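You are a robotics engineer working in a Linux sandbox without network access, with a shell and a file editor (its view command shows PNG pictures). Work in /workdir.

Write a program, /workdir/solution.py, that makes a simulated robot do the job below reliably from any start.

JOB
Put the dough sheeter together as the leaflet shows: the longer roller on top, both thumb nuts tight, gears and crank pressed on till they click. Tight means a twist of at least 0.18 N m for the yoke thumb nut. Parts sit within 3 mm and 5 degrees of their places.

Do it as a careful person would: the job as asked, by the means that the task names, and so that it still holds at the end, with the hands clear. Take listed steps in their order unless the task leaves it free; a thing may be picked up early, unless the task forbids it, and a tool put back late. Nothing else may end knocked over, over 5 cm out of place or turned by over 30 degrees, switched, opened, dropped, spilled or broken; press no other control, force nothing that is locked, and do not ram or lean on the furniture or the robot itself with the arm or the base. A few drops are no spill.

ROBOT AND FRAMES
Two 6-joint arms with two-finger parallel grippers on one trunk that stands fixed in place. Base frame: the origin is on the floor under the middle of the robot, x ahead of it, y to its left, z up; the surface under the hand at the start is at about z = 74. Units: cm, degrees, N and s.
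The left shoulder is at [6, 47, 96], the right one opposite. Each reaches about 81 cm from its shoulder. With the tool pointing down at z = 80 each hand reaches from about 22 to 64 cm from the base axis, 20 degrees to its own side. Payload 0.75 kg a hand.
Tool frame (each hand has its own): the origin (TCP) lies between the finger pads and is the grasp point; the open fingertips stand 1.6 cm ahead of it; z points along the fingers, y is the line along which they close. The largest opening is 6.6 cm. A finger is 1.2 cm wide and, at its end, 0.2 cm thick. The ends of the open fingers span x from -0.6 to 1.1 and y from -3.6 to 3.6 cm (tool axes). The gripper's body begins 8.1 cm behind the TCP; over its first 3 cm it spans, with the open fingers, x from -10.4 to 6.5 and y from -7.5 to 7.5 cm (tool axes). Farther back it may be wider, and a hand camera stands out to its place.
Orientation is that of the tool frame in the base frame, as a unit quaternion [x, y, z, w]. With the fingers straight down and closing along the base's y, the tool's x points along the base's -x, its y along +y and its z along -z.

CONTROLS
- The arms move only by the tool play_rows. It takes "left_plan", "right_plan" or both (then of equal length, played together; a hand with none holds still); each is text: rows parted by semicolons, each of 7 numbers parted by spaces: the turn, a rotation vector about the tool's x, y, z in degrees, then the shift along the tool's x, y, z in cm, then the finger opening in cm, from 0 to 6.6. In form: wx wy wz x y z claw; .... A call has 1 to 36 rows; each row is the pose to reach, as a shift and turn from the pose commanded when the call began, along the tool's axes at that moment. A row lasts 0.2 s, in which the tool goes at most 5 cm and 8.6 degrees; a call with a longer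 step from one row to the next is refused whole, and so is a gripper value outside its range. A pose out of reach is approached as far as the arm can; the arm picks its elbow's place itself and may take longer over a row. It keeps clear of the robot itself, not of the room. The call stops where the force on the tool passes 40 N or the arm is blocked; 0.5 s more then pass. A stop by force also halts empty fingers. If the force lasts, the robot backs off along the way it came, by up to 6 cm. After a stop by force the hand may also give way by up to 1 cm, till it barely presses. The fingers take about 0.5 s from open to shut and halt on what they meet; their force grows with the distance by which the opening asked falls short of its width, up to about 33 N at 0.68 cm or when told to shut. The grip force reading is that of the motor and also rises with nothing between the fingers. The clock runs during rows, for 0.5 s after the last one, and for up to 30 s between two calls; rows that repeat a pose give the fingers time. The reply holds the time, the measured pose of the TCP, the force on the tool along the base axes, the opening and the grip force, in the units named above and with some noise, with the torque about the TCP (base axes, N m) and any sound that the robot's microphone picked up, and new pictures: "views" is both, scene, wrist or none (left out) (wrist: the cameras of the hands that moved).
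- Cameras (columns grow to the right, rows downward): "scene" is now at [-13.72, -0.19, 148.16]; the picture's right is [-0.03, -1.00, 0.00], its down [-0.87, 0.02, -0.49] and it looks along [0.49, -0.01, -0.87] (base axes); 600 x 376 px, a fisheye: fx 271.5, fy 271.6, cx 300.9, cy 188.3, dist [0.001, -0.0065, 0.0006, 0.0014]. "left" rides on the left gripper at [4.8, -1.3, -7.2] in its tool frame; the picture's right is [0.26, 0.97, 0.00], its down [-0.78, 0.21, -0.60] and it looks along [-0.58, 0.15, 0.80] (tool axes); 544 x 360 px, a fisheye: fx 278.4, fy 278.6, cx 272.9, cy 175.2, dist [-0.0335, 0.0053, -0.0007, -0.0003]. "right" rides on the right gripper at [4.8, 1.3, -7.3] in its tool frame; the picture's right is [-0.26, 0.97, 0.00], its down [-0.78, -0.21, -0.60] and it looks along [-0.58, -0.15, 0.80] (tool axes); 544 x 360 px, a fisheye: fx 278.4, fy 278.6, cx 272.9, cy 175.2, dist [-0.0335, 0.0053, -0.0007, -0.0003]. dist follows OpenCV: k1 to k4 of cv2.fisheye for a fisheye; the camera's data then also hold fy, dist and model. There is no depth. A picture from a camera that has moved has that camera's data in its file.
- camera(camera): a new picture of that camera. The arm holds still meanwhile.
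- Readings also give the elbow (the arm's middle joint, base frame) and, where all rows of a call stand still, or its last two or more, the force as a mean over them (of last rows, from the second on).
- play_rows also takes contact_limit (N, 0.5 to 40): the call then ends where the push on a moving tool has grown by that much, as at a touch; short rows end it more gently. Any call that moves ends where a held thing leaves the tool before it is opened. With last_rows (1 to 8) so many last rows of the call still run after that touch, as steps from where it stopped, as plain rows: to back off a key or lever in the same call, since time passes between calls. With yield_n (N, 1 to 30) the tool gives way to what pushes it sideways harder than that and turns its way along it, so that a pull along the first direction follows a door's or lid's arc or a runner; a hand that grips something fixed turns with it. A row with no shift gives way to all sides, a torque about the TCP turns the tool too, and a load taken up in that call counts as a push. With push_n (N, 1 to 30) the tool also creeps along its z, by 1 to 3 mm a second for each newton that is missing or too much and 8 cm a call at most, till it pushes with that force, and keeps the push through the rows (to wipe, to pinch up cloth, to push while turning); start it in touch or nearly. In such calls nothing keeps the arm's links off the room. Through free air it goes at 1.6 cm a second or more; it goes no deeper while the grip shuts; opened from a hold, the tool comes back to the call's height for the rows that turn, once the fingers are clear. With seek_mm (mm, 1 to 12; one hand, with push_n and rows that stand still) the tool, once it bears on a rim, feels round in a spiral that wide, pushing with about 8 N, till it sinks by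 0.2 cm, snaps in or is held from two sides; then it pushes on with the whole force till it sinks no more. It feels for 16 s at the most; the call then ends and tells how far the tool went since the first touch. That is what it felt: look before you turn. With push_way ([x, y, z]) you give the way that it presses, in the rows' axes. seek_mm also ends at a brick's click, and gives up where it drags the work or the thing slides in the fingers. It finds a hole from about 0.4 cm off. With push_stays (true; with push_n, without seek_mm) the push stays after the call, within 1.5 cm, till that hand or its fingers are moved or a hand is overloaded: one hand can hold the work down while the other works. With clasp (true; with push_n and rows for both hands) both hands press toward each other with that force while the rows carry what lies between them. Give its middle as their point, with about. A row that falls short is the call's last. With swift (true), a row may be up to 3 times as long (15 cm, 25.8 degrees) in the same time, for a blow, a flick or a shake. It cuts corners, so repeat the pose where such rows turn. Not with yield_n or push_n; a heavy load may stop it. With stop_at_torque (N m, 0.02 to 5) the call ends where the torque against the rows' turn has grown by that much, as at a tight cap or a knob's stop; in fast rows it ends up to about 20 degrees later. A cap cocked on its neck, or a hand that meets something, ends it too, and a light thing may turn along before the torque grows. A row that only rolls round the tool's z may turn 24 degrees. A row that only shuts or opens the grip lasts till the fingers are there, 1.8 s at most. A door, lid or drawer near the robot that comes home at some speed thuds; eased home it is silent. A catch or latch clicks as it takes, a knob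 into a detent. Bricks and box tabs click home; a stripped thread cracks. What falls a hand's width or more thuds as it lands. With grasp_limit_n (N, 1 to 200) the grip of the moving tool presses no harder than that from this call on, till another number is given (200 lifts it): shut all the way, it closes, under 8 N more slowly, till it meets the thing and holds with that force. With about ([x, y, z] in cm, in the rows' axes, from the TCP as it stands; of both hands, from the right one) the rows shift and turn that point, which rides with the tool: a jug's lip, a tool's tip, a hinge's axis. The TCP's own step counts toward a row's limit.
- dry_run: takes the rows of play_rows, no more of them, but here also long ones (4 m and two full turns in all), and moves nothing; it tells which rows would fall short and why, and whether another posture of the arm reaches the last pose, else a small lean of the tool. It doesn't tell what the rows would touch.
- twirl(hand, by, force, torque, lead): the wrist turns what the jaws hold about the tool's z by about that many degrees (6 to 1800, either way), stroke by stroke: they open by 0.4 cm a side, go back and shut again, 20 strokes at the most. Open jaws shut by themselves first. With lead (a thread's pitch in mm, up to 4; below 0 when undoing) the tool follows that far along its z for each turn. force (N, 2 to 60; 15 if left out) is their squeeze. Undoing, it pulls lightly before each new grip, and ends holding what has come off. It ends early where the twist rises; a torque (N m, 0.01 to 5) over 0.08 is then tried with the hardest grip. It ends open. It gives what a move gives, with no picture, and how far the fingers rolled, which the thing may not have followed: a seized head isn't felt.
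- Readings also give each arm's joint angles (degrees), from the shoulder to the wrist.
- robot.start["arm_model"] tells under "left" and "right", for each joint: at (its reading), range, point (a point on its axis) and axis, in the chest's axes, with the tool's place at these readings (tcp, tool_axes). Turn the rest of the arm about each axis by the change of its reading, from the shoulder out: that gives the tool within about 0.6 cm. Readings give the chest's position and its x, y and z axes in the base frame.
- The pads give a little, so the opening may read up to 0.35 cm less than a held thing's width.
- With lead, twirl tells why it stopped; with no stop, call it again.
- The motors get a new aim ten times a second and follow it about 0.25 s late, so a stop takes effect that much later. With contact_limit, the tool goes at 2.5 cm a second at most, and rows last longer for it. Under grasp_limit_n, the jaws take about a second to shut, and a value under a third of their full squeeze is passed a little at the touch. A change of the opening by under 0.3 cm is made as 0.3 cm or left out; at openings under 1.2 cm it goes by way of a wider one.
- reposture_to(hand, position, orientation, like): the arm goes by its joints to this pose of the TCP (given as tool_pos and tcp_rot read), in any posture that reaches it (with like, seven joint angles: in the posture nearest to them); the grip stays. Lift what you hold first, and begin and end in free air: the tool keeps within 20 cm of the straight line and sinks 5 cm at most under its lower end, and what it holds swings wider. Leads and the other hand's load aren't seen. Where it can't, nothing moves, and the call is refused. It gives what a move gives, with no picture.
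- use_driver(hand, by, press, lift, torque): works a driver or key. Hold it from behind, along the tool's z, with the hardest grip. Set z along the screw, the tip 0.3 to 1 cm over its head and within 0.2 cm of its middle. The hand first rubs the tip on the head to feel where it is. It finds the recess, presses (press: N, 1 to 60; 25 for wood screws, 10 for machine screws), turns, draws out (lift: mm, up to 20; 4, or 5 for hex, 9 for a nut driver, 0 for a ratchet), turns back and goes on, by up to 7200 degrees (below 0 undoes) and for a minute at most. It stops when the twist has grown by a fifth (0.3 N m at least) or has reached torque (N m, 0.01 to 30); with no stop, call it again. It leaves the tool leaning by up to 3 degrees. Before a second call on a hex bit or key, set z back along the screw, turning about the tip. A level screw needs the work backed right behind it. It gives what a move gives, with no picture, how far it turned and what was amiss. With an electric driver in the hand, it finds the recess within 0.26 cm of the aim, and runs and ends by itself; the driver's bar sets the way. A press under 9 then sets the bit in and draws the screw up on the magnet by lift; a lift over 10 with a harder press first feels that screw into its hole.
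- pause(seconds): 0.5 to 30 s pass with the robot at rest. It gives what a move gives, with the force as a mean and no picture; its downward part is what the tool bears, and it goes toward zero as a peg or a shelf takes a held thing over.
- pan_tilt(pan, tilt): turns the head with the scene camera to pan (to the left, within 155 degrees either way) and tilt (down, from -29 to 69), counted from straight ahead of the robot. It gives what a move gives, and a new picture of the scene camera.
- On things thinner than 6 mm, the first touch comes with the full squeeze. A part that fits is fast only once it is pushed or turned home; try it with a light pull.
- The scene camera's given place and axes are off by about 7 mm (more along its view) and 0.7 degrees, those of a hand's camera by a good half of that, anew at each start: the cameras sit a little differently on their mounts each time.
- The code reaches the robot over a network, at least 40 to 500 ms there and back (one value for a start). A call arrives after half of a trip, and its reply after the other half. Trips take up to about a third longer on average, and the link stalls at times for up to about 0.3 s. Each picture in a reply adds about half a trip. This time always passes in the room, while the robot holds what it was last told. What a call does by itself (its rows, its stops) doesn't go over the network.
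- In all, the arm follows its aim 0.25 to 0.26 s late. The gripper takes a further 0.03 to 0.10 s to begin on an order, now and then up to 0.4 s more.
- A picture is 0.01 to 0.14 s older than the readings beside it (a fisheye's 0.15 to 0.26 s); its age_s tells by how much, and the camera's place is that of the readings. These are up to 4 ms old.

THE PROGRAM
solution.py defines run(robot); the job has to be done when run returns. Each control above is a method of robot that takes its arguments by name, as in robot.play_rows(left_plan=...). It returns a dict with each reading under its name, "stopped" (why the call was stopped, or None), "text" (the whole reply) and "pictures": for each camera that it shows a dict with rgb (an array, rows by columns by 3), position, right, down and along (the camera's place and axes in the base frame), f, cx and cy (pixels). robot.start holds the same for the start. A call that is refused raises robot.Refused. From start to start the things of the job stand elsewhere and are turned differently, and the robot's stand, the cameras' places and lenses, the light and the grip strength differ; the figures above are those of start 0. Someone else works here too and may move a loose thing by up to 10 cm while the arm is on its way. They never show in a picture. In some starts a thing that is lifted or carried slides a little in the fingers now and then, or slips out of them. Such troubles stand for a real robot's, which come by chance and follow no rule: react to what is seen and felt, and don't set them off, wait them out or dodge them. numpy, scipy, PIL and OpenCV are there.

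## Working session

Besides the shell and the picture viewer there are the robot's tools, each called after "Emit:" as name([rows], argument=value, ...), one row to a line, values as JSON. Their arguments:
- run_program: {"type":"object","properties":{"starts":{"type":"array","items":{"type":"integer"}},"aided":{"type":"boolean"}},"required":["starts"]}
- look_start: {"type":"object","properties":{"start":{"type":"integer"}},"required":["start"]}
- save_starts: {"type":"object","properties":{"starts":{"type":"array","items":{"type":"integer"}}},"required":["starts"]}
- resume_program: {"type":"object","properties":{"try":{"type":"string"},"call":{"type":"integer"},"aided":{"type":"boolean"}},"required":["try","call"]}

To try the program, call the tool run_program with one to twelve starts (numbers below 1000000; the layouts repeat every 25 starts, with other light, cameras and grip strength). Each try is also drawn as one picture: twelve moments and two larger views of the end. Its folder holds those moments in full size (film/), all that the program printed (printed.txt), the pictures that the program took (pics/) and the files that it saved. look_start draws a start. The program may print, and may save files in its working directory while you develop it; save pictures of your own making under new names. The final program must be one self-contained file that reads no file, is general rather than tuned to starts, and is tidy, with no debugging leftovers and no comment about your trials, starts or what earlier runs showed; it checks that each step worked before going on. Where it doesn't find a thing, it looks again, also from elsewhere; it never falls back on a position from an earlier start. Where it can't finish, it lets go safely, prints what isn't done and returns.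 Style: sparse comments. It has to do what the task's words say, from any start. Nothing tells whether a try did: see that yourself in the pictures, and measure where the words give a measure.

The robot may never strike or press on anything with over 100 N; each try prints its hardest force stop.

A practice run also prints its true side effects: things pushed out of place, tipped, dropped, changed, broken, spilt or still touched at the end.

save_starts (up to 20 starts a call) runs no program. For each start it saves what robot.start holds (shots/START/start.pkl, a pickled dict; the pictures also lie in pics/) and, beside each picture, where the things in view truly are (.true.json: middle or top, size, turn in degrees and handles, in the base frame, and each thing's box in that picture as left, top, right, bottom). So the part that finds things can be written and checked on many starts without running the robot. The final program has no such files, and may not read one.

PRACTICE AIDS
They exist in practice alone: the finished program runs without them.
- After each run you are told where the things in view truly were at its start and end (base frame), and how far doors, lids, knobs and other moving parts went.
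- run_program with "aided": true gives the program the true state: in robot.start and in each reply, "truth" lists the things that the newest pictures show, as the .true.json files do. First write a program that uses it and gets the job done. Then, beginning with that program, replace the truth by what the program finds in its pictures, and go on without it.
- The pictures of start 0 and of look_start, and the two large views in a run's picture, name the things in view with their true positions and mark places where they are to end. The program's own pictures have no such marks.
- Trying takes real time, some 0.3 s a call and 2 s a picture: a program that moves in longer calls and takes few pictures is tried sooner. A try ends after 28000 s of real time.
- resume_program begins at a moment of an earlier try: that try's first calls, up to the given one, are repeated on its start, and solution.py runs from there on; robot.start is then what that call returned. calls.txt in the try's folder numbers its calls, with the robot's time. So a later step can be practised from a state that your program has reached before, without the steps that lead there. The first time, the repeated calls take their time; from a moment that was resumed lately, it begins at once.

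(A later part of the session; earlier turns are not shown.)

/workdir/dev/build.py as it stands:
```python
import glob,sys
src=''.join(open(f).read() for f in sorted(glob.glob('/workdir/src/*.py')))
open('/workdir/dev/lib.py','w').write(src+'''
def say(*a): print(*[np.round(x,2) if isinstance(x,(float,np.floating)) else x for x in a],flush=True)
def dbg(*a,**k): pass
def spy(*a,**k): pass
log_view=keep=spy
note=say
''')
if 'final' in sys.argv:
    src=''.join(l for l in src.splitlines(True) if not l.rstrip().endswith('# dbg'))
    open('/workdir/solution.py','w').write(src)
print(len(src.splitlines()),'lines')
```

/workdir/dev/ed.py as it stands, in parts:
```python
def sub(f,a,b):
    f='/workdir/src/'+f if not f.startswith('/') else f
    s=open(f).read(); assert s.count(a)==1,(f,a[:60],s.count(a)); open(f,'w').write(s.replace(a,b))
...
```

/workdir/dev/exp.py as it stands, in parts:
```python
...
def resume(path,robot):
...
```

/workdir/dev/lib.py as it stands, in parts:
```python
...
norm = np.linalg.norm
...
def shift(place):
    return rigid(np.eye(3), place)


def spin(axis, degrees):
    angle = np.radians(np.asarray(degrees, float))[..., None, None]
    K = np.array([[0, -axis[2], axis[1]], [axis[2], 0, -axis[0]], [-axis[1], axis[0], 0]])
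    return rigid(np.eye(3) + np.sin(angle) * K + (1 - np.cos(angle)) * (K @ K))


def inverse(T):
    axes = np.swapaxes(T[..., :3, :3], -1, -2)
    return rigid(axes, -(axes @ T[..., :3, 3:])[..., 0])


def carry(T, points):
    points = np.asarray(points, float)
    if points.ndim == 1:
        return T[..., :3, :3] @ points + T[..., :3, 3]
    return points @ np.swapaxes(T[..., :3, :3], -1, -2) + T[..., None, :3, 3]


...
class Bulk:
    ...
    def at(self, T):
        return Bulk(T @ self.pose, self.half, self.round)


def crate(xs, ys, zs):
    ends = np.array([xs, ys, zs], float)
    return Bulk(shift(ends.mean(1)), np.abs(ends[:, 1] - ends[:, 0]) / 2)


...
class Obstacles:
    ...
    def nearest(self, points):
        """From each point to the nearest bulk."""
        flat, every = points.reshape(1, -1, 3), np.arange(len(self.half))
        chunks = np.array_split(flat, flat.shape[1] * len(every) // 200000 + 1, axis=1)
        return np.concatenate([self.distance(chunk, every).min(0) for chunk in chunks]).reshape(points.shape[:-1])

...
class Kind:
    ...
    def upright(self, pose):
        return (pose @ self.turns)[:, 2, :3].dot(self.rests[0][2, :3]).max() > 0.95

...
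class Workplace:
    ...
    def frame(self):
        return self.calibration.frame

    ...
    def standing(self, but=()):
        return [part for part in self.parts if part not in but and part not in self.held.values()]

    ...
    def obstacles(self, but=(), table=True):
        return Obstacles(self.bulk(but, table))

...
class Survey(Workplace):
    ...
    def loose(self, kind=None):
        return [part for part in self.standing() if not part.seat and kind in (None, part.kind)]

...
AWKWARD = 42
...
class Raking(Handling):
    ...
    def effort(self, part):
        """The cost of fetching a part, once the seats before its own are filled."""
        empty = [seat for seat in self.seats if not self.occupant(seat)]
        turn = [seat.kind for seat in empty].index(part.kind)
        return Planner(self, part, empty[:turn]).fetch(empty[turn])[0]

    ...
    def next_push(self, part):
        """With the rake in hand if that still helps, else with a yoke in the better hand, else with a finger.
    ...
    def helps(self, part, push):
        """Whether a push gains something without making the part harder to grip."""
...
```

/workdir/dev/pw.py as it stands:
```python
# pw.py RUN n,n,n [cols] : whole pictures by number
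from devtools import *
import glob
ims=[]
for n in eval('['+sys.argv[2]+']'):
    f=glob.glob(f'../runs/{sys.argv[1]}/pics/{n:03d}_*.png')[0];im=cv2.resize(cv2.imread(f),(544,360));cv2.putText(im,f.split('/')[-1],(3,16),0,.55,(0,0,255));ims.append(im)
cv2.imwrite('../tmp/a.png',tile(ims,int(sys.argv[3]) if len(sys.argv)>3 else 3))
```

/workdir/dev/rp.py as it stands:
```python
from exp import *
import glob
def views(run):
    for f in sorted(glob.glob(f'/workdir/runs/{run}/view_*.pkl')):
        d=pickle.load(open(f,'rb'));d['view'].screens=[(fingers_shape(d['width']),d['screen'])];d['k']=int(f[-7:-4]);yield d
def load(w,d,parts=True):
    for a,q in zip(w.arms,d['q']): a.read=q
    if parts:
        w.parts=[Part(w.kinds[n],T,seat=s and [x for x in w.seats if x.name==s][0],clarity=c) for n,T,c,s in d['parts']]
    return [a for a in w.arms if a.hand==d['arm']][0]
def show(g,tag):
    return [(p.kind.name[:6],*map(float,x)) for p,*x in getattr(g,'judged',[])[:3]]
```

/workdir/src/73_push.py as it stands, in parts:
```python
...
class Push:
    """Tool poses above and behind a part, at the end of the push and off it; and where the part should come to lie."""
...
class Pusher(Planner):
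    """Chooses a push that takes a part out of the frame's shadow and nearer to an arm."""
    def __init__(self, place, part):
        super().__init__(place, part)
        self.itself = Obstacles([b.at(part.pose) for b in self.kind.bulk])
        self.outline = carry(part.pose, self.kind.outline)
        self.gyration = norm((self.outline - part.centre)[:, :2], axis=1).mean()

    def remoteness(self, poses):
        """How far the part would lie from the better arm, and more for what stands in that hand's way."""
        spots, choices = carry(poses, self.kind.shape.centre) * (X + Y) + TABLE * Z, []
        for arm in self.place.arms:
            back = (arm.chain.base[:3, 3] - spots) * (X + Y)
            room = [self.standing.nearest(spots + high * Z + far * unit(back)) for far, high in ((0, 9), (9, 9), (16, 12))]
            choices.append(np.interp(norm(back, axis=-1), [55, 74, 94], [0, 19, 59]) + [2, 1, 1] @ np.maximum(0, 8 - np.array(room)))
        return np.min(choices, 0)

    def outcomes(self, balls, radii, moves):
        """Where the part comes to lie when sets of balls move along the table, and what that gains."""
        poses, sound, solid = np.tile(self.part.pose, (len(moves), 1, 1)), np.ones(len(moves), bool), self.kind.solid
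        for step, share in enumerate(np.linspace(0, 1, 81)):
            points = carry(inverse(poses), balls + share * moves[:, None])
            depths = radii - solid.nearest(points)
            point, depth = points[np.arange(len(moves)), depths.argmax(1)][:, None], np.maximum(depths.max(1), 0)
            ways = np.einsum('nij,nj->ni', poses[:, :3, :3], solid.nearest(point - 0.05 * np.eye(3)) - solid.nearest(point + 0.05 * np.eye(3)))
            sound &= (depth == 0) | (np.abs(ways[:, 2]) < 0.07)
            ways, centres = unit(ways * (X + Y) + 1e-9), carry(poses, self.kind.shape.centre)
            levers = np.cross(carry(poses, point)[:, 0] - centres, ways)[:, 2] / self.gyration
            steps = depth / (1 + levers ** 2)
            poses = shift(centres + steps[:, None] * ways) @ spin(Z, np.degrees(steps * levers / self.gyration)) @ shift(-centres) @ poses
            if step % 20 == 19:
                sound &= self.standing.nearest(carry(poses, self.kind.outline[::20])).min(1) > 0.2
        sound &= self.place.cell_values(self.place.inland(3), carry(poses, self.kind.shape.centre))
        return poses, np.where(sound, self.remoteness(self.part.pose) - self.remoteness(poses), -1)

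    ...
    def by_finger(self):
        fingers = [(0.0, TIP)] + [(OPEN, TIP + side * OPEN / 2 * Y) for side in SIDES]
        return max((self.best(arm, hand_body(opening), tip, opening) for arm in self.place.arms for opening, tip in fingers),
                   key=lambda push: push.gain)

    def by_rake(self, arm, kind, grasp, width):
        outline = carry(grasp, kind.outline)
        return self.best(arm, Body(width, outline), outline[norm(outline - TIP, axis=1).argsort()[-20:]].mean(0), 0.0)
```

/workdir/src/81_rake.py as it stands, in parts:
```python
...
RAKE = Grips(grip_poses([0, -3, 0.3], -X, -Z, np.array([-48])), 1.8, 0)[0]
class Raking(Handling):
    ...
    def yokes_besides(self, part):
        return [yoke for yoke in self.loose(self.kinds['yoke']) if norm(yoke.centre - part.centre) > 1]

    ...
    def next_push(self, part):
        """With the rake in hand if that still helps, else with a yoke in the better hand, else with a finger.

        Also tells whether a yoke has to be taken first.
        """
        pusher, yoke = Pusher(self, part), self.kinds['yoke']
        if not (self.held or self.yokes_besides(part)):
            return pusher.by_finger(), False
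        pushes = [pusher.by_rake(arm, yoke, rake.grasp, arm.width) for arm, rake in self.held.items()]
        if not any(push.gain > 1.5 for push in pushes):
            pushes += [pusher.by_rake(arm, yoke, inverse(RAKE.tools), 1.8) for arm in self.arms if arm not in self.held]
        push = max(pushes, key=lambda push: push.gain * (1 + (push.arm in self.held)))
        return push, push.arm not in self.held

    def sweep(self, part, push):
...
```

View /workdir/tmp/a.png

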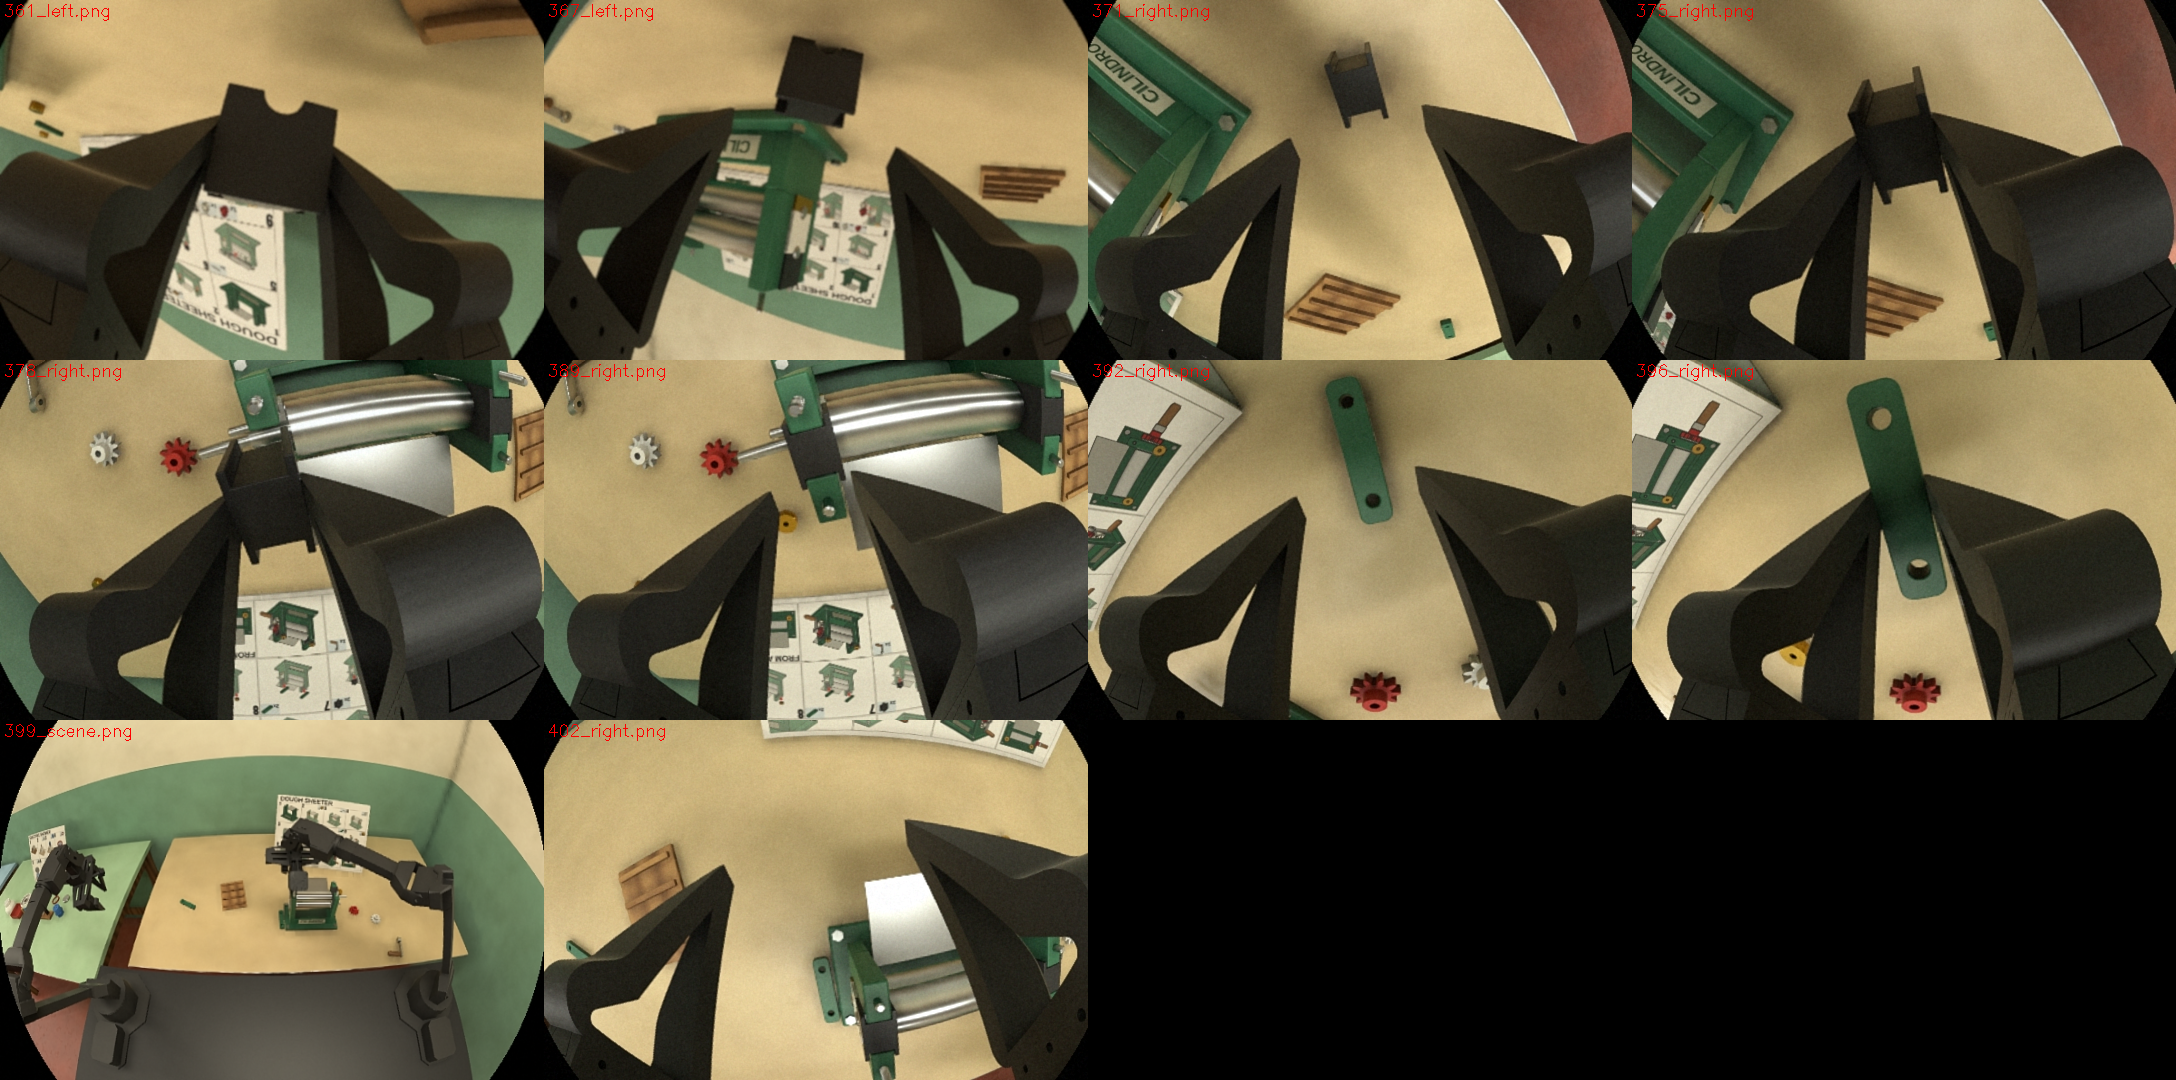

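```bash
cd /workdir/runs; for r in 047 048 049 050 051 052 053 054 058; do for d in ${r}_start*; do [ -f $d/log.txt ] && echo "$d $(grep -c 'left the tool\|not in the fingers' $d/log.txt) $(grep -h '^DONE\|^FAILED' $d/log.txt | cut -c1-70) | $(grep -h 'SETBACK' $d/log.txt | sed 's/SETBACK //; s/ call.*//; s/the .* arm stopped: //' | cut -c1-60 | paste -s -d';' | cut -c1-200)"; done; done 2>/dev/null; grep -n "def frame_bulk" -A14 ../src/50_room.py
```

```text
047_start100 0 DONE | 
047_start101 2 DONE | left yoke m stopped: stopped in row 6 (right hand): the held
047_start102 0 DONE | 
047_start103 6 DONE | white gear  stopped: stopped in row 10 (right hand): the hel;crank m stopped: stopped in row 6 (right hand): the held thi
047_start105 3 DONE | upper roller no upper roller was found
047_start106 0 DONE | 
047_start107 0 DONE | right top bearing the top bearing is not gripped as meant
047_start108 2 DONE | white gear  stopped: stopped in row 23 (right hand): the hel
047_start109 0 DONE | 
047_start110 2 DONE | 
047_start111 2 DONE | left bottom bearing rm stopped: stopped in row 8 (left hand)
047_start112 0 DONE | 
048_start113 2 DONE | 
048_start114 0 DONE | right yoke the yoke cannot be reached
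048_start115 0 DONE | 
048_start116 2 DONE | left yoke rm stopped: stopped in row 8 (left hand): the held
048_start117 1 DONE | right middle bearing rm stopped: stopped in row 6 (left hand
048_start118 0 FAILED Setback('the crank cannot be reached') call 651 | crank the crank cannot be reached;crank the crank cannot be reached;crank the crank cannot be reached;crank the crank cannot be reached;crank the crank cannot be reached;crank the crank cannot be reac
048_start119 1 FAILED Setback('no bottom bearing was found') call 395 | right bottom bearing  stopped: stopped in row 23 (right hand;right bottom bearing no bottom bearing was found;right bottom bearing no bottom bearing was found;right bottom bearing no bottom bearing wa
048_start120 1 DONE | 
048_start121 0 DONE | right middle bearing the middle bearing is not gripped as me
048_start122 1 DONE | right middle bearing no middle bearing was found;right middle bearing no middle bearing was found;right middle bearing no middle bearing was found;right middle bearing no middle bearing was found;righ
048_start123 0 DONE | lower roller the lower roller does not go down;upper roller the upper roller does not go down
048_start124 3 FAILED Setback('the yoke cannot be reached') call 329 | m stopped: stopped in row 21 (left hand): the held thing lef;m stopped: stopped in row 13 (left hand): the held thing lef;rm stopped: stopped in row 2 (left hand): the held thing lef;right yoke the yo
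049_start124 1 DONE | right thumb nut the fingers did not get round the thumb nut
050_start118 1 DONE | crank  stopped: stopped in row 33 (right hand): the held thi
051_start125 2 DONE | right middle bearing rm stopped: stopped in row 5 (left hand;right top bearing m stopped: stopped in row 6 (right hand): 
051_start126 1 DONE | right yoke  8 (right hand): the force on the tool changed by;right thumb nut the fingers did not get round the thumb nut;white gear the white gear is not gripped as meant
051_start127 0 DONE | 
051_start128 2 DONE | 
051_start129 0 FAILED Setback('the top bearing cannot be reached') call 336 | right middle bearing the middle bearing is not gripped as me;right top bearing the top bearing cannot be reached;right top bearing the top bearing cannot be reached;right top bearing the top bearing c
051_start130 2 DONE | 
051_start131 1 DONE | 
051_start132 0 DONE | 
051_start133 2 DONE | 
051_start134 2 DONE | right middle bearing rm stopped: stopped in row 8 (left hand;right middle bearing the middle bearing is not gripped as me
051_start135 0 DONE | 
051_start136 0 DONE | 
052_start129 0 DONE | 
053_start137 0 DONE | 
053_start138 2 DONE | left yoke rm stopped: stopped in row 7 (left hand): the held
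053_start139 0 DONE | 
053_start140 0 DONE | 
053_start141 0 DONE | 
053_start142 1 DONE | 
053_start143 0 DONE | 
053_start144 0 DONE | 
053_start145 0 DONE | lower roller the lower roller does not go down
053_start146 0 DONE | 
053_start147 2 DONE | right bottom bearing m stopped: stopped in row 8 (right hand;left yoke m stopped: stopped in row 7 (right hand): the held
053_start154 2 DONE | right top bearing m stopped: stopped in row 5 (right hand): ;right thumb nut no thumb nut was found
054_start148 1 DONE | right top bearing the yoke is not gripped as meant;right top bearing the top bearing is not gripped as meant
054_start149 1 DONE | rm stopped: stopped in row 4 (left hand): the held thing lef
054_start150 0 DONE | there is no room for the hand
054_start151 1 DONE | 
054_start152 0 DONE | left bottom bearing the bottom bearing is not gripped as mea;right top bearing the right top bearing does not go down
054_start153 1 DONE | right thumb nut  stopped: stopped in row 10 (right hand): th;right thumb nut the right thumb nut spins freely and has to 
054_start155 1 DONE | red gear m stopped: stopped in row 4 (right hand): the held ;red gear the red gear is not in its seat
054_start156 0 DONE | 
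054_start157 1 DONE | right yoke the fingers did not get round the yoke;red gear e tool passed its limit at 41 N (the readings are f
054_start158 1 DONE | 
054_start159 2 DONE | 
054_start160 0 DONE | 
058_start161 0 DONE | 
058_start162 0 DONE | 
058_start163 0 DONE | white gear the white gear is not gripped as meant;white gear the white gear is not gripped as meant
058_start164 2 DONE | right yoke the fingers did not get round the yoke;left thumb nut rm stopped: stopped in row 4 (left hand): the
058_start165 1 DONE | right bottom bearing  stopped: stopped in row 21 (right hand
058_start166 0 FAILED Setback('the crank does not hang straight down') call 854 | left yoke the yoke is not gripped as meant;the crank does not hang straight down;the crank does not hang straight down
058_start167 2 DONE | right thumb nut m stopped: stopped in row 7 (right hand): th;right thumb nut m stopped: stopped in row 9 (right hand): th
058_start168 0 DONE | left bottom bearing e tool passed its limit at 44 N (the rea
058_start169 2 DONE | right middle bearing the right middle bearing does not go do;right thumb nut m stopped: stopped in row 7 (right hand): th
058_start170 0 DONE | right middle bearing the middle bearing is not gripped as me
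058_start171 0 DONE | 
058_start179 0 DONE | 
33:def frame_bulk():
34-    bulk = [crate((-6, 6), (-10, 10), (0, 1.7)), crate((-4, -3.2), (-6.6, 6.6), (0, 4.3)),
35-            crate((0, 7.05), (-6.6, 6.6), (-0.4, 0)).at(shift([3.2, 0, 8.9]) @ spin(Y, -14))]
36-    for s in SIDES:
37-        ys = (s * 6.6, s * 8.2)
38-        bulk += [crate((-4, 4), ys, (0, SLOT_FLOOR))] + [crate((t * 1.25, t * 4), ys, (0, POST_TOP)) for t in SIDES]
39-        bulk += [rod(0.3, (x, s * CHEEK, 14), (x, s * CHEEK, top)) for x, top in ((-STUD, STUD_TOP), (STUD, 15.8))]
40-    return bulk
41-
42-
43-def leaflet_bulk():
44-    return [crate((-0.4, 10), (-21.3, 21.3), (-0.5, 30)).at(BOARD)]
45-
46-
47-def skin(corners, step):
```

```bash
cd /workdir/dev; cat > b1.py <<'EOF'
# b1.py i n : planner benchmark for parts that lie close to the frame's base
from rp import *
lib.say=lib.note=lambda *a:None
cases=[('yoke',8),('thumb nut',10),('red gear',13),('crank',14),('top bearing',6),('bottom bearing',0),('middle bearing',3),('yoke',9)]
runs=['058_start161','058_start165','058_start170','054_start153','053_start144']
def case(k):
    rng=np.random.default_rng(k);name,si=cases[k%len(cases)]
    w=resume(f'{runs[k%len(runs)]}/ck_s{si}.pkl',None);K=w.kinds[name]
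    w.mishaps=[];w.held={}
    part=w.loose(K)[0]
    base=Obstacles([crate((-6,6),(-10,10),(-1,1.2)).at(w.frame)]);ob=w.obstacles(but=[part],table=False)
    want=rng.choice([.02,.15,.4,.8])
    while True:
        side=rng.choice(4,p=[.35,.35,.2,.1])
        p=[(rng.uniform(-7,7),10),(rng.uniform(-7,7),-10),(-6,rng.uniform(-10,10)),(6,rng.choice([-1,1])*rng.uniform(7,10))][side];n=[Y,-Y,-X,X][side]
        yaw=rng.choice([rng.uniform(0,360),90*rng.integers(4)+rng.normal(0,4)])
        R=spin(Z,yaw)@K.rests[rng.integers(len(K.rests)) if rng.random()<.5 else 0]
        Ts=w.frame@shift(np.r_[p,0]+np.arange(0,8,.02)[:,None]*n)@R
        T=Ts[(base.nearest(carry(Ts,K.outline)).min(1)>=want).argmax()]
        others=[o for o in w.loose() if o is not part and norm(o.centre-carry(T,K.shape.centre))<7]
        w.parts=[o for o in w.parts if o not in others];break
    part.pose=T;return w,part,want
if __name__=='__main__':
  for k in eval(sys.argv[1]):
    w,part,want=case(k);t=time.process_time();out=[];at=carry(inverse(w.frame),part.centre)
    for step in range(4):
        e=w.effort(part);out.append(f'{e:.0f}')
        if e<AWKWARD: break
        push,rake=w.next_push(part)
        if not w.helps(part,push): out.append('nopush');break
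        out.append('rake' if rake else 'finger');part.pose=push.pose
    print(k,part.kind.name,at.round(1),want,'up' if part.kind.upright(part.pose) else 'side',*out,'BAD'*int(not np.isfinite(e)),f'({time.process_time()-t:.0f}s)',flush=True)
EOF
export OMP_NUM_THREADS=1 OPENBLAS_NUM_THREADS=1; (timeout 560 python b1.py 'range(0,48,2)' > ../tmp/b1a.txt 2>&1 &) ; timeout 560 python b1.py 'range(1,48,2)' > ../tmp/b1b.txt 2>&1; sleep 5; sort -n ../tmp/b1a.txt ../tmp/b1b.txt
```

```text
0 yoke [-6.4 11.9  0.5] 0.8 up 3  (0s)
1 thumb nut [7.3 8.3 1.3] 0.15 side 40  (15s)
2 red gear [ 4.4 12.9  1.1] 0.8 up 13  (3s)
3 crank [ 4.2 13.5  1. ] 0.8 side 31  (1s)
4 top bearing [ -5.9 -12.1   1.7] 0.4 up 1  (0s)
5 bottom bearing [-8.4 -8.9  0.7] 0.4 up 35  (1s)
6 middle bearing [-1.8 12.6  1.1] 0.15 side 18  (2s)
7 yoke [-10.8  -4.    0.9] 0.8 side 20  (3s)
8 yoke [ 7.7 -8.2  0.9] 0.4 side 33  (7s)
9 thumb nut [ 1.4 10.8  1.3] 0.15 side 4  (0s)
10 red gear [ 4.6 13.   1.1] 0.8 up 15  (8s)
11 crank [ -6.6 -14.4   1. ] 0.02 up 0  (0s)
12 top bearing [ 8.5 -7.7  1.7] 0.4 up 37  (2s)
13 bottom bearing [-8.9 -8.5  0.7] 0.8 up 5  (0s)
14 middle bearing [  5.  -11.9   1.8] 0.02 up 1  (0s)
15 yoke [-10.8   1.4   0.5] 0.8 up 0  (0s)
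16 yoke [ -2.1 -14.4   0.5] 0.4 up 4  (0s)
17 thumb nut [ 0.8 11.1  1.3] 0.4 side 3  (0s)
18 red gear [-8.7  9.4  2.1] 0.8 side 13  (1s)
19 crank [ 9.6 -9.2  1. ] 0.4 up 39  (1s)
20 top bearing [  0.3 -12.6   1.8] 0.8 side 63 rake 41  (36s)
21 bottom bearing [ -5.8 -12.3   0.7] 0.15 up 10  (0s)
22 middle bearing [-5.8 12.   1.8] 0.8 up 2  (0s)
23 yoke [ -5.4 -10.7   0.9] 0.02 side 30  (5s)
24 yoke [  0.1 -13.3   0.5] 0.15 up 2  (0s)
25 thumb nut [-4.  11.7  0.6] 0.4 up 1  (0s)
26 red gear [-6.1 12.7  2.1] 0.8 side 13  (2s)
27 crank [-5.3 12.9  1. ] 0.02 up 20  (1s)
28 top bearing [-8.2 -9.   1.7] 0.4 up 14  (1s)
29 bottom bearing [ -3.3 -12.9   0.7] 0.8 up 3  (0s)
30 middle bearing [  1.3 -11.9   1.8] 0.02 up 20  (2s)
31 yoke [ 2.4 14.4  0.5] 0.4 up 5  (0s)
32 yoke [ -2.5 -14.8   0.9] 0.8 side 16  (5s)
33 thumb nut [ -3.4 -12.1   0.6] 0.8 up 3  (0s)
34 red gear [-8.1 -0.3  1.1] 0.02 up 0  (0s)
35 crank [  6.3 -14.1   1. ] 0.02 up 1  (0s)
36 top bearing [ -1.4 -11.4   1.8] 0.15 side 37  (3s)
37 bottom bearing [  2.8 -12.    0.7] 0.02 side 34  (1s)
38 middle bearing [ 3.1 12.   1.8] 0.02 side 30  (1s)
39 yoke [ -2.7 -13.6   0.5] 0.8 up 3  (0s)
40 yoke [ -6.2 -14.4   0.5] 0.4 up 18  (2s)
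41 thumb nut [-7.7  7.   0.6] 0.4 up 2  (0s)
43 crank [-6.7 14.4  1. ] 0.4 up 13  (1s)
45 bottom bearing [  4.4 -12.1   0.7] 0.8 up 72 rake 53 rake 66 nopush  (57s)
47 yoke [-10.    9.3   0.5] 0.02 up 5  (0s)
```

```bash
cd /workdir; sed -n '1,135p' src/50_room.py
```

```text
# ---------------------------------------------------------------- keeping clear

TABLE = 74.0
CLUTTER = 4.6


@dataclass
class Bulk:
    """A box, or a cylinder along its z."""
    pose: np.ndarray
    half: np.ndarray
    round: bool = False

    def at(self, T):
        return Bulk(T @ self.pose, self.half, self.round)


def crate(xs, ys, zs):
    ends = np.array([xs, ys, zs], float)
    return Bulk(shift(ends.mean(1)), np.abs(ends[:, 1] - ends[:, 0]) / 2)


def rod(radius, a, b):
    a, b = np.asarray(a, float), np.asarray(b, float)
    along = unit(b - a)
    across = unit(np.cross(along, X if abs(along[0]) < 0.9 else Y))
    return Bulk(rigid(np.column_stack([across, np.cross(along, across), along]), (a + b) / 2),
                np.array([radius, 1e3, norm(b - a) / 2]), True)


def frame_bulk():
    bulk = [crate((-6, 6), (-10, 10), (0, 1.7)), crate((-4, -3.2), (-6.6, 6.6), (0, 4.3)),
            crate((0, 7.05), (-6.6, 6.6), (-0.4, 0)).at(shift([3.2, 0, 8.9]) @ spin(Y, -14))]
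    for s in SIDES:
        ys = (s * 6.6, s * 8.2)
        bulk += [crate((-4, 4), ys, (0, SLOT_FLOOR))] + [crate((t * 1.25, t * 4), ys, (0, POST_TOP)) for t in SIDES]
        bulk += [rod(0.3, (x, s * CHEEK, 14), (x, s * CHEEK, top)) for x, top in ((-STUD, STUD_TOP), (STUD, 15.8))]
    return bulk


def leaflet_bulk():
    return [crate((-0.4, 10), (-21.3, 21.3), (-0.5, 30)).at(BOARD)]


def skin(corners, step):
    """Points on the faces of a solid, given by its corners as block() orders them."""
    c = np.reshape(corners, (2, 2, 2, 3))
    counts = [int(norm(np.diff(c, axis=k), axis=-1).max() / step) + 2 for k in range(3)]
    t = lattice(*[np.linspace(0, 1, n) for n in counts])
    t = t[((t == 0) | (t == 1)).any(1)]
    u, v, w = (np.c_[1 - t[:, k], t[:, k]] for k in range(3))
    return np.einsum('ni,nj,nk,ijkc->nc', u, v, w, c)


class Body:
    """Small balls on the hand and on what it holds, in tool axes, grouped for a quick first test."""

    def __init__(self, opening, held=None):
        balls = [(skin(block(*size), 1.0), 0.45) for size in (
            ((-1.9, 1.9), (-7.5, 7.5), (-10.2, -7.4)), ((4.3, 6.4), (-2.1, 2.1), (-9, -7.3)),
            ((1.9, 4.3), (-1.3, 1.3), (-8.9, -8.2)), ((-10.6, -5.8), (-2.2, 2.2), (-14, -9)),
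            ((-5.8, 2.4), (-2, 2), (-14, -10)), ((-3.3, 2.6), (-3.8, 3.8), (-17.5, -12.5)),
            ((-2.8, 2.9), (opening / 2 + 0.8, opening / 2 + 2.7), (-7.4, -4.2)),
            ((-2.8, 2.9), (-opening / 2 - 2.7, -opening / 2 - 0.8), (-7.4, -4.2)))]
        for side in SIDES:
            blade = finger_solids(opening, side)[0].reshape(3, 4, 3)
            for levels, step, radius in ((blade[:2], 0.4, 0.03), (blade[1:], 0.7, 0.2)):
                balls.append((skin(np.stack(levels, 1), step), radius))
        if held is not None:
            balls.append((held, 0.1))
        balls = np.vstack([np.c_[points, np.full(len(points), radius)] for points, radius in balls])
        groups = [balls]
        while len(groups) < 96:
            group = groups.pop(int(np.argmax([len(g) * np.ptp(g[:, :3], axis=0).max() for g in groups])))
            order = group[:, np.ptp(group[:, :3], axis=0).argmax()].argsort()
            groups += np.array_split(group[order], 2)
        most = max(map(len, groups))
        self.balls = np.array([np.resize(g, (most, 4)) for g in groups])
        self.centres = self.balls[..., :3].mean(1)
        self.radii = (norm(self.balls[..., :3] - self.centres[:, None], axis=2) + self.balls[..., 3]).max(1)


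@functools.lru_cache(maxsize=None)
def hand_body(opening):
    return Body(opening)


class Obstacles:
    def __init__(self, bulk):
        self.back = inverse(np.array([b.pose for b in bulk]))
        self.half = np.array([b.half for b in bulk])
        self.round = np.array([b.round for b in bulk])

    def distance(self, points, which):
        """From points (n, m, 3) to the n bulks named by which."""
        p = np.abs(carry(self.back[which], points))
        p[..., 0] = np.where(self.round[which, None], np.hypot(p[..., 0], p[..., 1]), p[..., 0])
        p -= self.half[which, None]
        return norm(np.maximum(p, 0), axis=-1) + np.minimum(p.max(-1), 0)

    def nearest(self, points):
        """From each point to the nearest bulk."""
        flat, every = points.reshape(1, -1, 3), np.arange(len(self.half))
        chunks = np.array_split(flat, flat.shape[1] * len(every) // 200000 + 1, axis=1)
        return np.concatenate([self.distance(chunk, every).min(0) for chunk in chunks]).reshape(points.shape[:-1])

    def hides(self, eye, points, grow):
        """Whether the box round any bulk, grown a little, lies between the eye and each point."""
        start = carry(self.back, eye)[:, None]
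        half = np.where(self.round[:, None], self.half[:, [0, 0, 2]], self.half)[:, None] + grow
        rate = 1 / (carry(self.back, points) - start + 1e-9)
        a, b = (-half - start) * rate, (half - start) * rate
        return (np.minimum(a, b).max(-1, initial=0) < np.maximum(a, b).min(-1, initial=1)).any(0)

    def hand_gap(self, body, tools, enough):
        gaps = np.full(len(tools), float(enough))
        for first in range(0, len(tools), 32):
            T = tools[first:first + 32]
            every = np.arange(len(self.half))
            near = every[self.distance(carry(T, -6 * Z)[None], every).min(1) < 24 + enough]
            centres = carry(T, body.centres).reshape(1, -1, 3)
            rough = self.distance(centres, near).reshape(len(near), len(T), len(body.radii)) - body.radii
            sure = (rough + 2 * body.radii).min((0, 2), initial=enough)
            which, k, group = np.nonzero(rough < sure[:, None])
            balls = body.balls[group]
            fine = self.distance(carry(T[k], balls[..., :3]), near[which]) - balls[..., 3]
            np.minimum.at(gaps, first + k, fine.min(1))
        return gaps

    def gap(self, chain, body, q, enough=3.0):
        """The least distance of hand, wrist and forearm to anything, for each posture."""
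        _, _, elbow, *_, tool = chain.links(np.reshape(q, (-1, 6)))
        spine = carry(elbow, np.linspace(0, FOREARM, 9)[:, None] * Z)
```

```bash
cd /workdir/dev; cat ../tmp/b1a.txt | tail -3; cat > b2.py <<'EOF'
# yoke parallel to the base
from rp import *
lib.say=lib.note=lambda *a:None
runs=['058_start161','058_start165','058_start170','054_start153','053_start144','054_start148']
def case(k):
    rng=np.random.default_rng(k);si=8+(k//2)%2
    w=resume(f'{runs[k%len(runs)]}/ck_s{si}.pkl',None);K=w.kinds['yoke']
    w.mishaps=[];w.held={}
    part=w.loose(K)[0];gap=rng.choice([0.0,.1,.25]);side=rng.choice(3,p=[.4,.4,.2]);r=int(rng.random()<.25);h=[.9,.5][r]
    p=[(rng.uniform(-3,3),10+h+gap,90),(rng.uniform(-3,3),-10-h-gap,90),(-6-h-gap,rng.uniform(-7,7),0)][side]
    T=w.frame@shift([p[0],p[1],0])@spin(Z,p[2])@K.rests[r]
    w.parts=[o for o in w.parts if o is part or o.seat or norm(o.centre-carry(T,K.shape.centre))>8]
    part.pose=T;return w,part,gap
if __name__=='__main__':
  for k in eval(sys.argv[1]):
    w,part,want=case(k);t=time.process_time();out=[];at=carry(inverse(w.frame),part.centre)
    for step in range(4):
        e=w.effort(part);out.append(f'{e:.0f}')
        if e<AWKWARD: break
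        push,rake=w.next_push(part)
        if not w.helps(part,push): out.append('nopush');break
        out.append('rake' if rake else 'finger');part.pose=push.pose;out.append(str(carry(inverse(w.frame),part.centre)[:2].round(1)))
    print(k,w.frame[:2,3].round(),at.round(1),want,'up' if part.kind.upright(part.pose) else 'side',*out,'BAD'*int(not np.isfinite(e)),f'({time.process_time()-t:.0f}s)',flush=True)
EOF
export OMP_NUM_THREADS=1 OPENBLAS_NUM_THREADS=1; timeout 400 python b2.py 'range(0,12,2)' > ../tmp/b1a.txt 2>&1 & timeout 400 python b2.py 'range(1,12,2)' > ../tmp/b1b.txt 2>&1; wait; sort -n ../tmp/b1a.txt ../tmp/b1b.txt
```

```text
36 top bearing [ -1.4 -11.4   1.8] 0.15 side 37  (3s)
38 middle bearing [ 3.1 12.   1.8] 0.02 side 30  (1s)
40 yoke [ -6.2 -14.4   0.5] 0.4 up 18  (2s)
42 red gear [  2.8 -11.1   1.5] 0.02 side 54 finger 29  (94s)
0 [35.  5.] [-2.9 10.8  0.9] 0.25 side inf nopush BAD (31s)
1 [40. -0.] [-6.6 -1.1  0.9] 0.1 side 51 nopush  (20s)
2 [40. -0.] [-2.4 11.2  0.5] 0.25 up 45 nopush  (71s)
3 [50.  0.] [ 0.5 11.1  0.5] 0.25 up inf nopush BAD (68s)
4 [ 41. -10.] [  0.6 -11.1   0.5] 0.25 up inf rake [  1.8 -11.2] inf rake [  9.2 -11.2] 7  (78s)
5 [ 45. -15.] [-7.1 -1.6  0.5] 0.25 up inf nopush BAD (17s)
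6 [35.  5.] [-0.8 11.   0.5] 0.1 up inf nopush BAD (47s)
7 [40. -0.] [-7.2  5.2  0.5] 0.25 up inf finger [-7.5  0.7] inf nopush BAD (161s)
8 [40. -0.] [-7.1 -1.5  0.5] 0.25 up inf nopush BAD (19s)
9 [50.  0.] [ 1.7 11.   0.5] 0.1 up inf nopush BAD (17s)
10 [ 41. -10.] [-2.1 11.1  0.5] 0.25 up inf finger [-3.  11.2] 41  (96s)
11 [ 45. -15.] [ -2.1 -10.9   0.5] 0.0 up inf nopush BAD (19s)
44 top bearing [-1.3 12.3  1.7] 0.4 up 2  (0s)
46 middle bearing [-3.2 11.6  1.8] 0.4 up 5  (0s)
```

```bash
cd /workdir/dev; pkill -f b1.py; cat ed.py; cat > /tmp/e.py <<'EOF'
from ed import *
sub('73_push.py','''        self.gyration = norm((self.outline - part.centre)[:, :2], axis=1).mean()
''','''        self.gyration = norm((self.outline - part.centre)[:, :2], axis=1).mean()
        self.least_gap = min(0.2, self.gaps(part.pose).min() - 0.5)

    def gaps(self, poses):
        return self.standing.nearest(carry(poses, self.kind.outline[::20]))
''')
sub('73_push.py','''        """How far the part would lie from the better arm, and more for what stands in that hand's way."""''',
'''        """How far the part would lie from the better arm, and more for what stands in that hand's way or close by the part."""''')
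sub('73_push.py','''        return np.min(choices, 0)
''','''        return np.min(choices, 0) + 25 * np.maximum(0, 1 - self.gaps(poses) / 1.5).mean(-1)
''')
sub('73_push.py','''                sound &= self.standing.nearest(carry(poses, self.kind.outline[::20])).min(1) > 0.2''',
'''                sound &= self.gaps(poses).min(1) > self.least_gap''')
sub('81_rake.py','''        pusher, yoke = Pusher(self, part), self.kinds['yoke']
        if not (self.held or self.yokes_besides(part)):
            return pusher.by_finger(), False
        pushes = [pusher.by_rake(arm, yoke, rake.grasp, arm.width) for arm, rake in self.held.items()]
        if not any(push.gain > 1.5 for push in pushes):
            pushes += [pusher.by_rake(arm, yoke, inverse(RAKE.tools), 1.8) for arm in self.arms if arm not in self.held]
        push = max(pushes, key=lambda push: push.gain * (1 + (push.arm in self.held)))
        return push, push.arm not in self.held
''','''        pusher, yoke = Pusher(self, part), self.kinds['yoke']
        pushes = [pusher.by_rake(arm, yoke, rake.grasp, arm.width) for arm, rake in self.held.items()]
        if (self.held or self.yokes_besides(part)) and not any(push.gain > 1.5 for push in pushes):
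            pushes += [pusher.by_rake(arm, yoke, inverse(RAKE.tools), 1.8) for arm in self.arms if arm not in self.held]
        push = max(pushes, key=lambda push: push.gain * (1 + (push.arm in self.held)), default=Push())
        bare = Push() if self.held or push.gain > 3 else pusher.by_finger()
        return (bare, False) if bare.gain > push.gain else (push, push.arm not in self.held)
''')
EOF
PYTHONPATH=. python /tmp/e.py; python build.py;export OMP_NUM_THREADS=1 OPENBLAS_NUM_THREADS=1; timeout 500 python b2.py 'range(0,12,2)' > ../tmp/b1a.txt 2>&1 & timeout 500 python b2.py 'range(1,12,2)' > ../tmp/b1b.txt 2>&1; wait; sort -n ../tmp/b1a.txt ../tmp/b1b.txt
```

```text
def sub(f,a,b):
    f='/workdir/src/'+f if not f.startswith('/') else f
    s=open(f).read(); assert s.count(a)==1,(f,a[:60],s.count(a)); open(f,'w').write(s.replace(a,b))
def between(f,a,b,new):
    """replace from a (included) up to b (excluded; None = end of file)"""
    f='/workdir/src/'+f
    s=open(f).read(); assert s.count(a)==1,(f,a,s.count(a)); i=s.index(a); j=len(s) if b is None else s.index(b,i+1); open(f,'w').write(s[:i]+new+s[j:])
3047 lines
0 [35.  5.] [-2.9 10.8  0.9] 0.25 side inf rake [-9.5 10.5] 20  (51s)
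1 [40. -0.] [-6.6 -1.1  0.9] 0.1 side 51 nopush  (104s)
2 [40. -0.] [-2.4 11.2  0.5] 0.25 up 45 finger [-11.3  10.1] 2  (109s)
3 [50.  0.] [ 0.5 11.1  0.5] 0.25 up inf finger [-4.2 11.1] 35  (102s)
4 [ 41. -10.] [  0.6 -11.1   0.5] 0.25 up inf rake [ -3.6 -11.3] 34  (47s)
5 [ 45. -15.] [-7.1 -1.6  0.5] 0.25 up inf finger [-7.9  8.5] 9  (88s)
6 [35.  5.] [-0.8 11.   0.5] 0.1 up inf finger [-10.5  11.1] 10  (115s)
7 [40. -0.] [-7.2  5.2  0.5] 0.25 up inf finger [-7.3 15.2] 5  (104s)
9 [50.  0.] [ 1.7 11.   0.5] 0.1 up inf rake [-2.4 11.2] 49 rake [-11.3  11.6] 1  (77s)
```

```bash
cd /workdir/dev; ls ../runs/059_start181/pics | grep png | awk -F_ '$1>=95 && $1<=175' | paste -s; sed -n '78,125p' ../runs/059_start181/calls.txt | cut -c1-100 | paste - - - - ; python pw.py 059_start181 $(ls ../runs/059_start181/pics | grep png | awk -F_ '$1>=108 && $1<=160 {printf "%d,", $1}' | cut -d, -f1-12) 4; cat c9.py
```

```text
095_left.png	098_left.png	101_right.png	105_left.png	106_scene.png	108_left.png	111_left.png	113_left.png	117_left.png	124_left.png	126_left.png	138_left.png	145_left.png	149_left.png	151_left.png	155_left.png	159_left.png	165_left.png	169_left.png	175_left.png
78 264.6 s play_rows	79 268.3 s play_rows	80 268.5 s camera	81 271.2 s pan_tilt
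82 279.7 s play_rows	83 279.8 s camera	84 289.8 s play_rows	85 290.0 s camera
86 295.6 s play_rows	87 295.7 s camera	88 309.7 s play_rows	89 317.6 s play_rows
90 317.7 s camera	91 322.5 s play_rows	92 323.7 s play_rows	93 324.6 s play_rows
94 326.2 s play_rows	95 328.5 s play_rows	96 328.6 s camera	97 333.8 s play_rows
98 333.9 s camera	99 335.9 s play_rows	100 336.9 s play_rows	101 338.0 s play_rows
102 339.7 s play_rows	103 344.8 s play_rows	104 347.0 s play_rows	105 349.1 s play_rows
106 350.0 s reposture_to	107 355.9 s play_rows	108 361.3 s play_rows	109 361.5 s camera
110 363.5 s play_rows	111 365.2 s play_rows	112 368.3 s play_rows	113 369.7 s play_rows
114 372.8 s play_rows	115 373.0 s camera	116 382.4 s play_rows	117 389.7 s play_rows
118 389.9 s camera	119 400.7 s play_rows	120 400.9 s camera	121 405.7 s play_rows
122 406.8 s play_rows	123 409.3 s play_rows	124 409.5 s camera	125 417.8 s play_rows
from rp import *
import lib,os
lib.log_view=lib.say=lambda *a,**k:None
for run in sorted(r for r in os.listdir('../runs') if r[:3] in sys.argv[1].split(',')):
    w=resume(f'{run}/ck_s14.pkl',None);out=[]
    for d in views(run):
        if d['tag']!='seated' or d['target'] is None or d['parts'][d['target']][0]!='crank': continue
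        arm=load(w,d);c=w.parts[d['target']];c.home=c.pose
        plumb=w.frame@c.seat.pose@HANGING
        if not out: out.append(f"in {untwist(inverse(plumb)@c.pose)[5]:.0f} z {np.round((d['screen'])[:3,2],2)}:")
        T=w.read_seat(d['view'],arm,c)
        out.append('None' if T is None else f'{untwist(inverse(plumb)@T)[5]:.0f}')
        if len(out)>2: break
    print(run,*out,flush=True)
```

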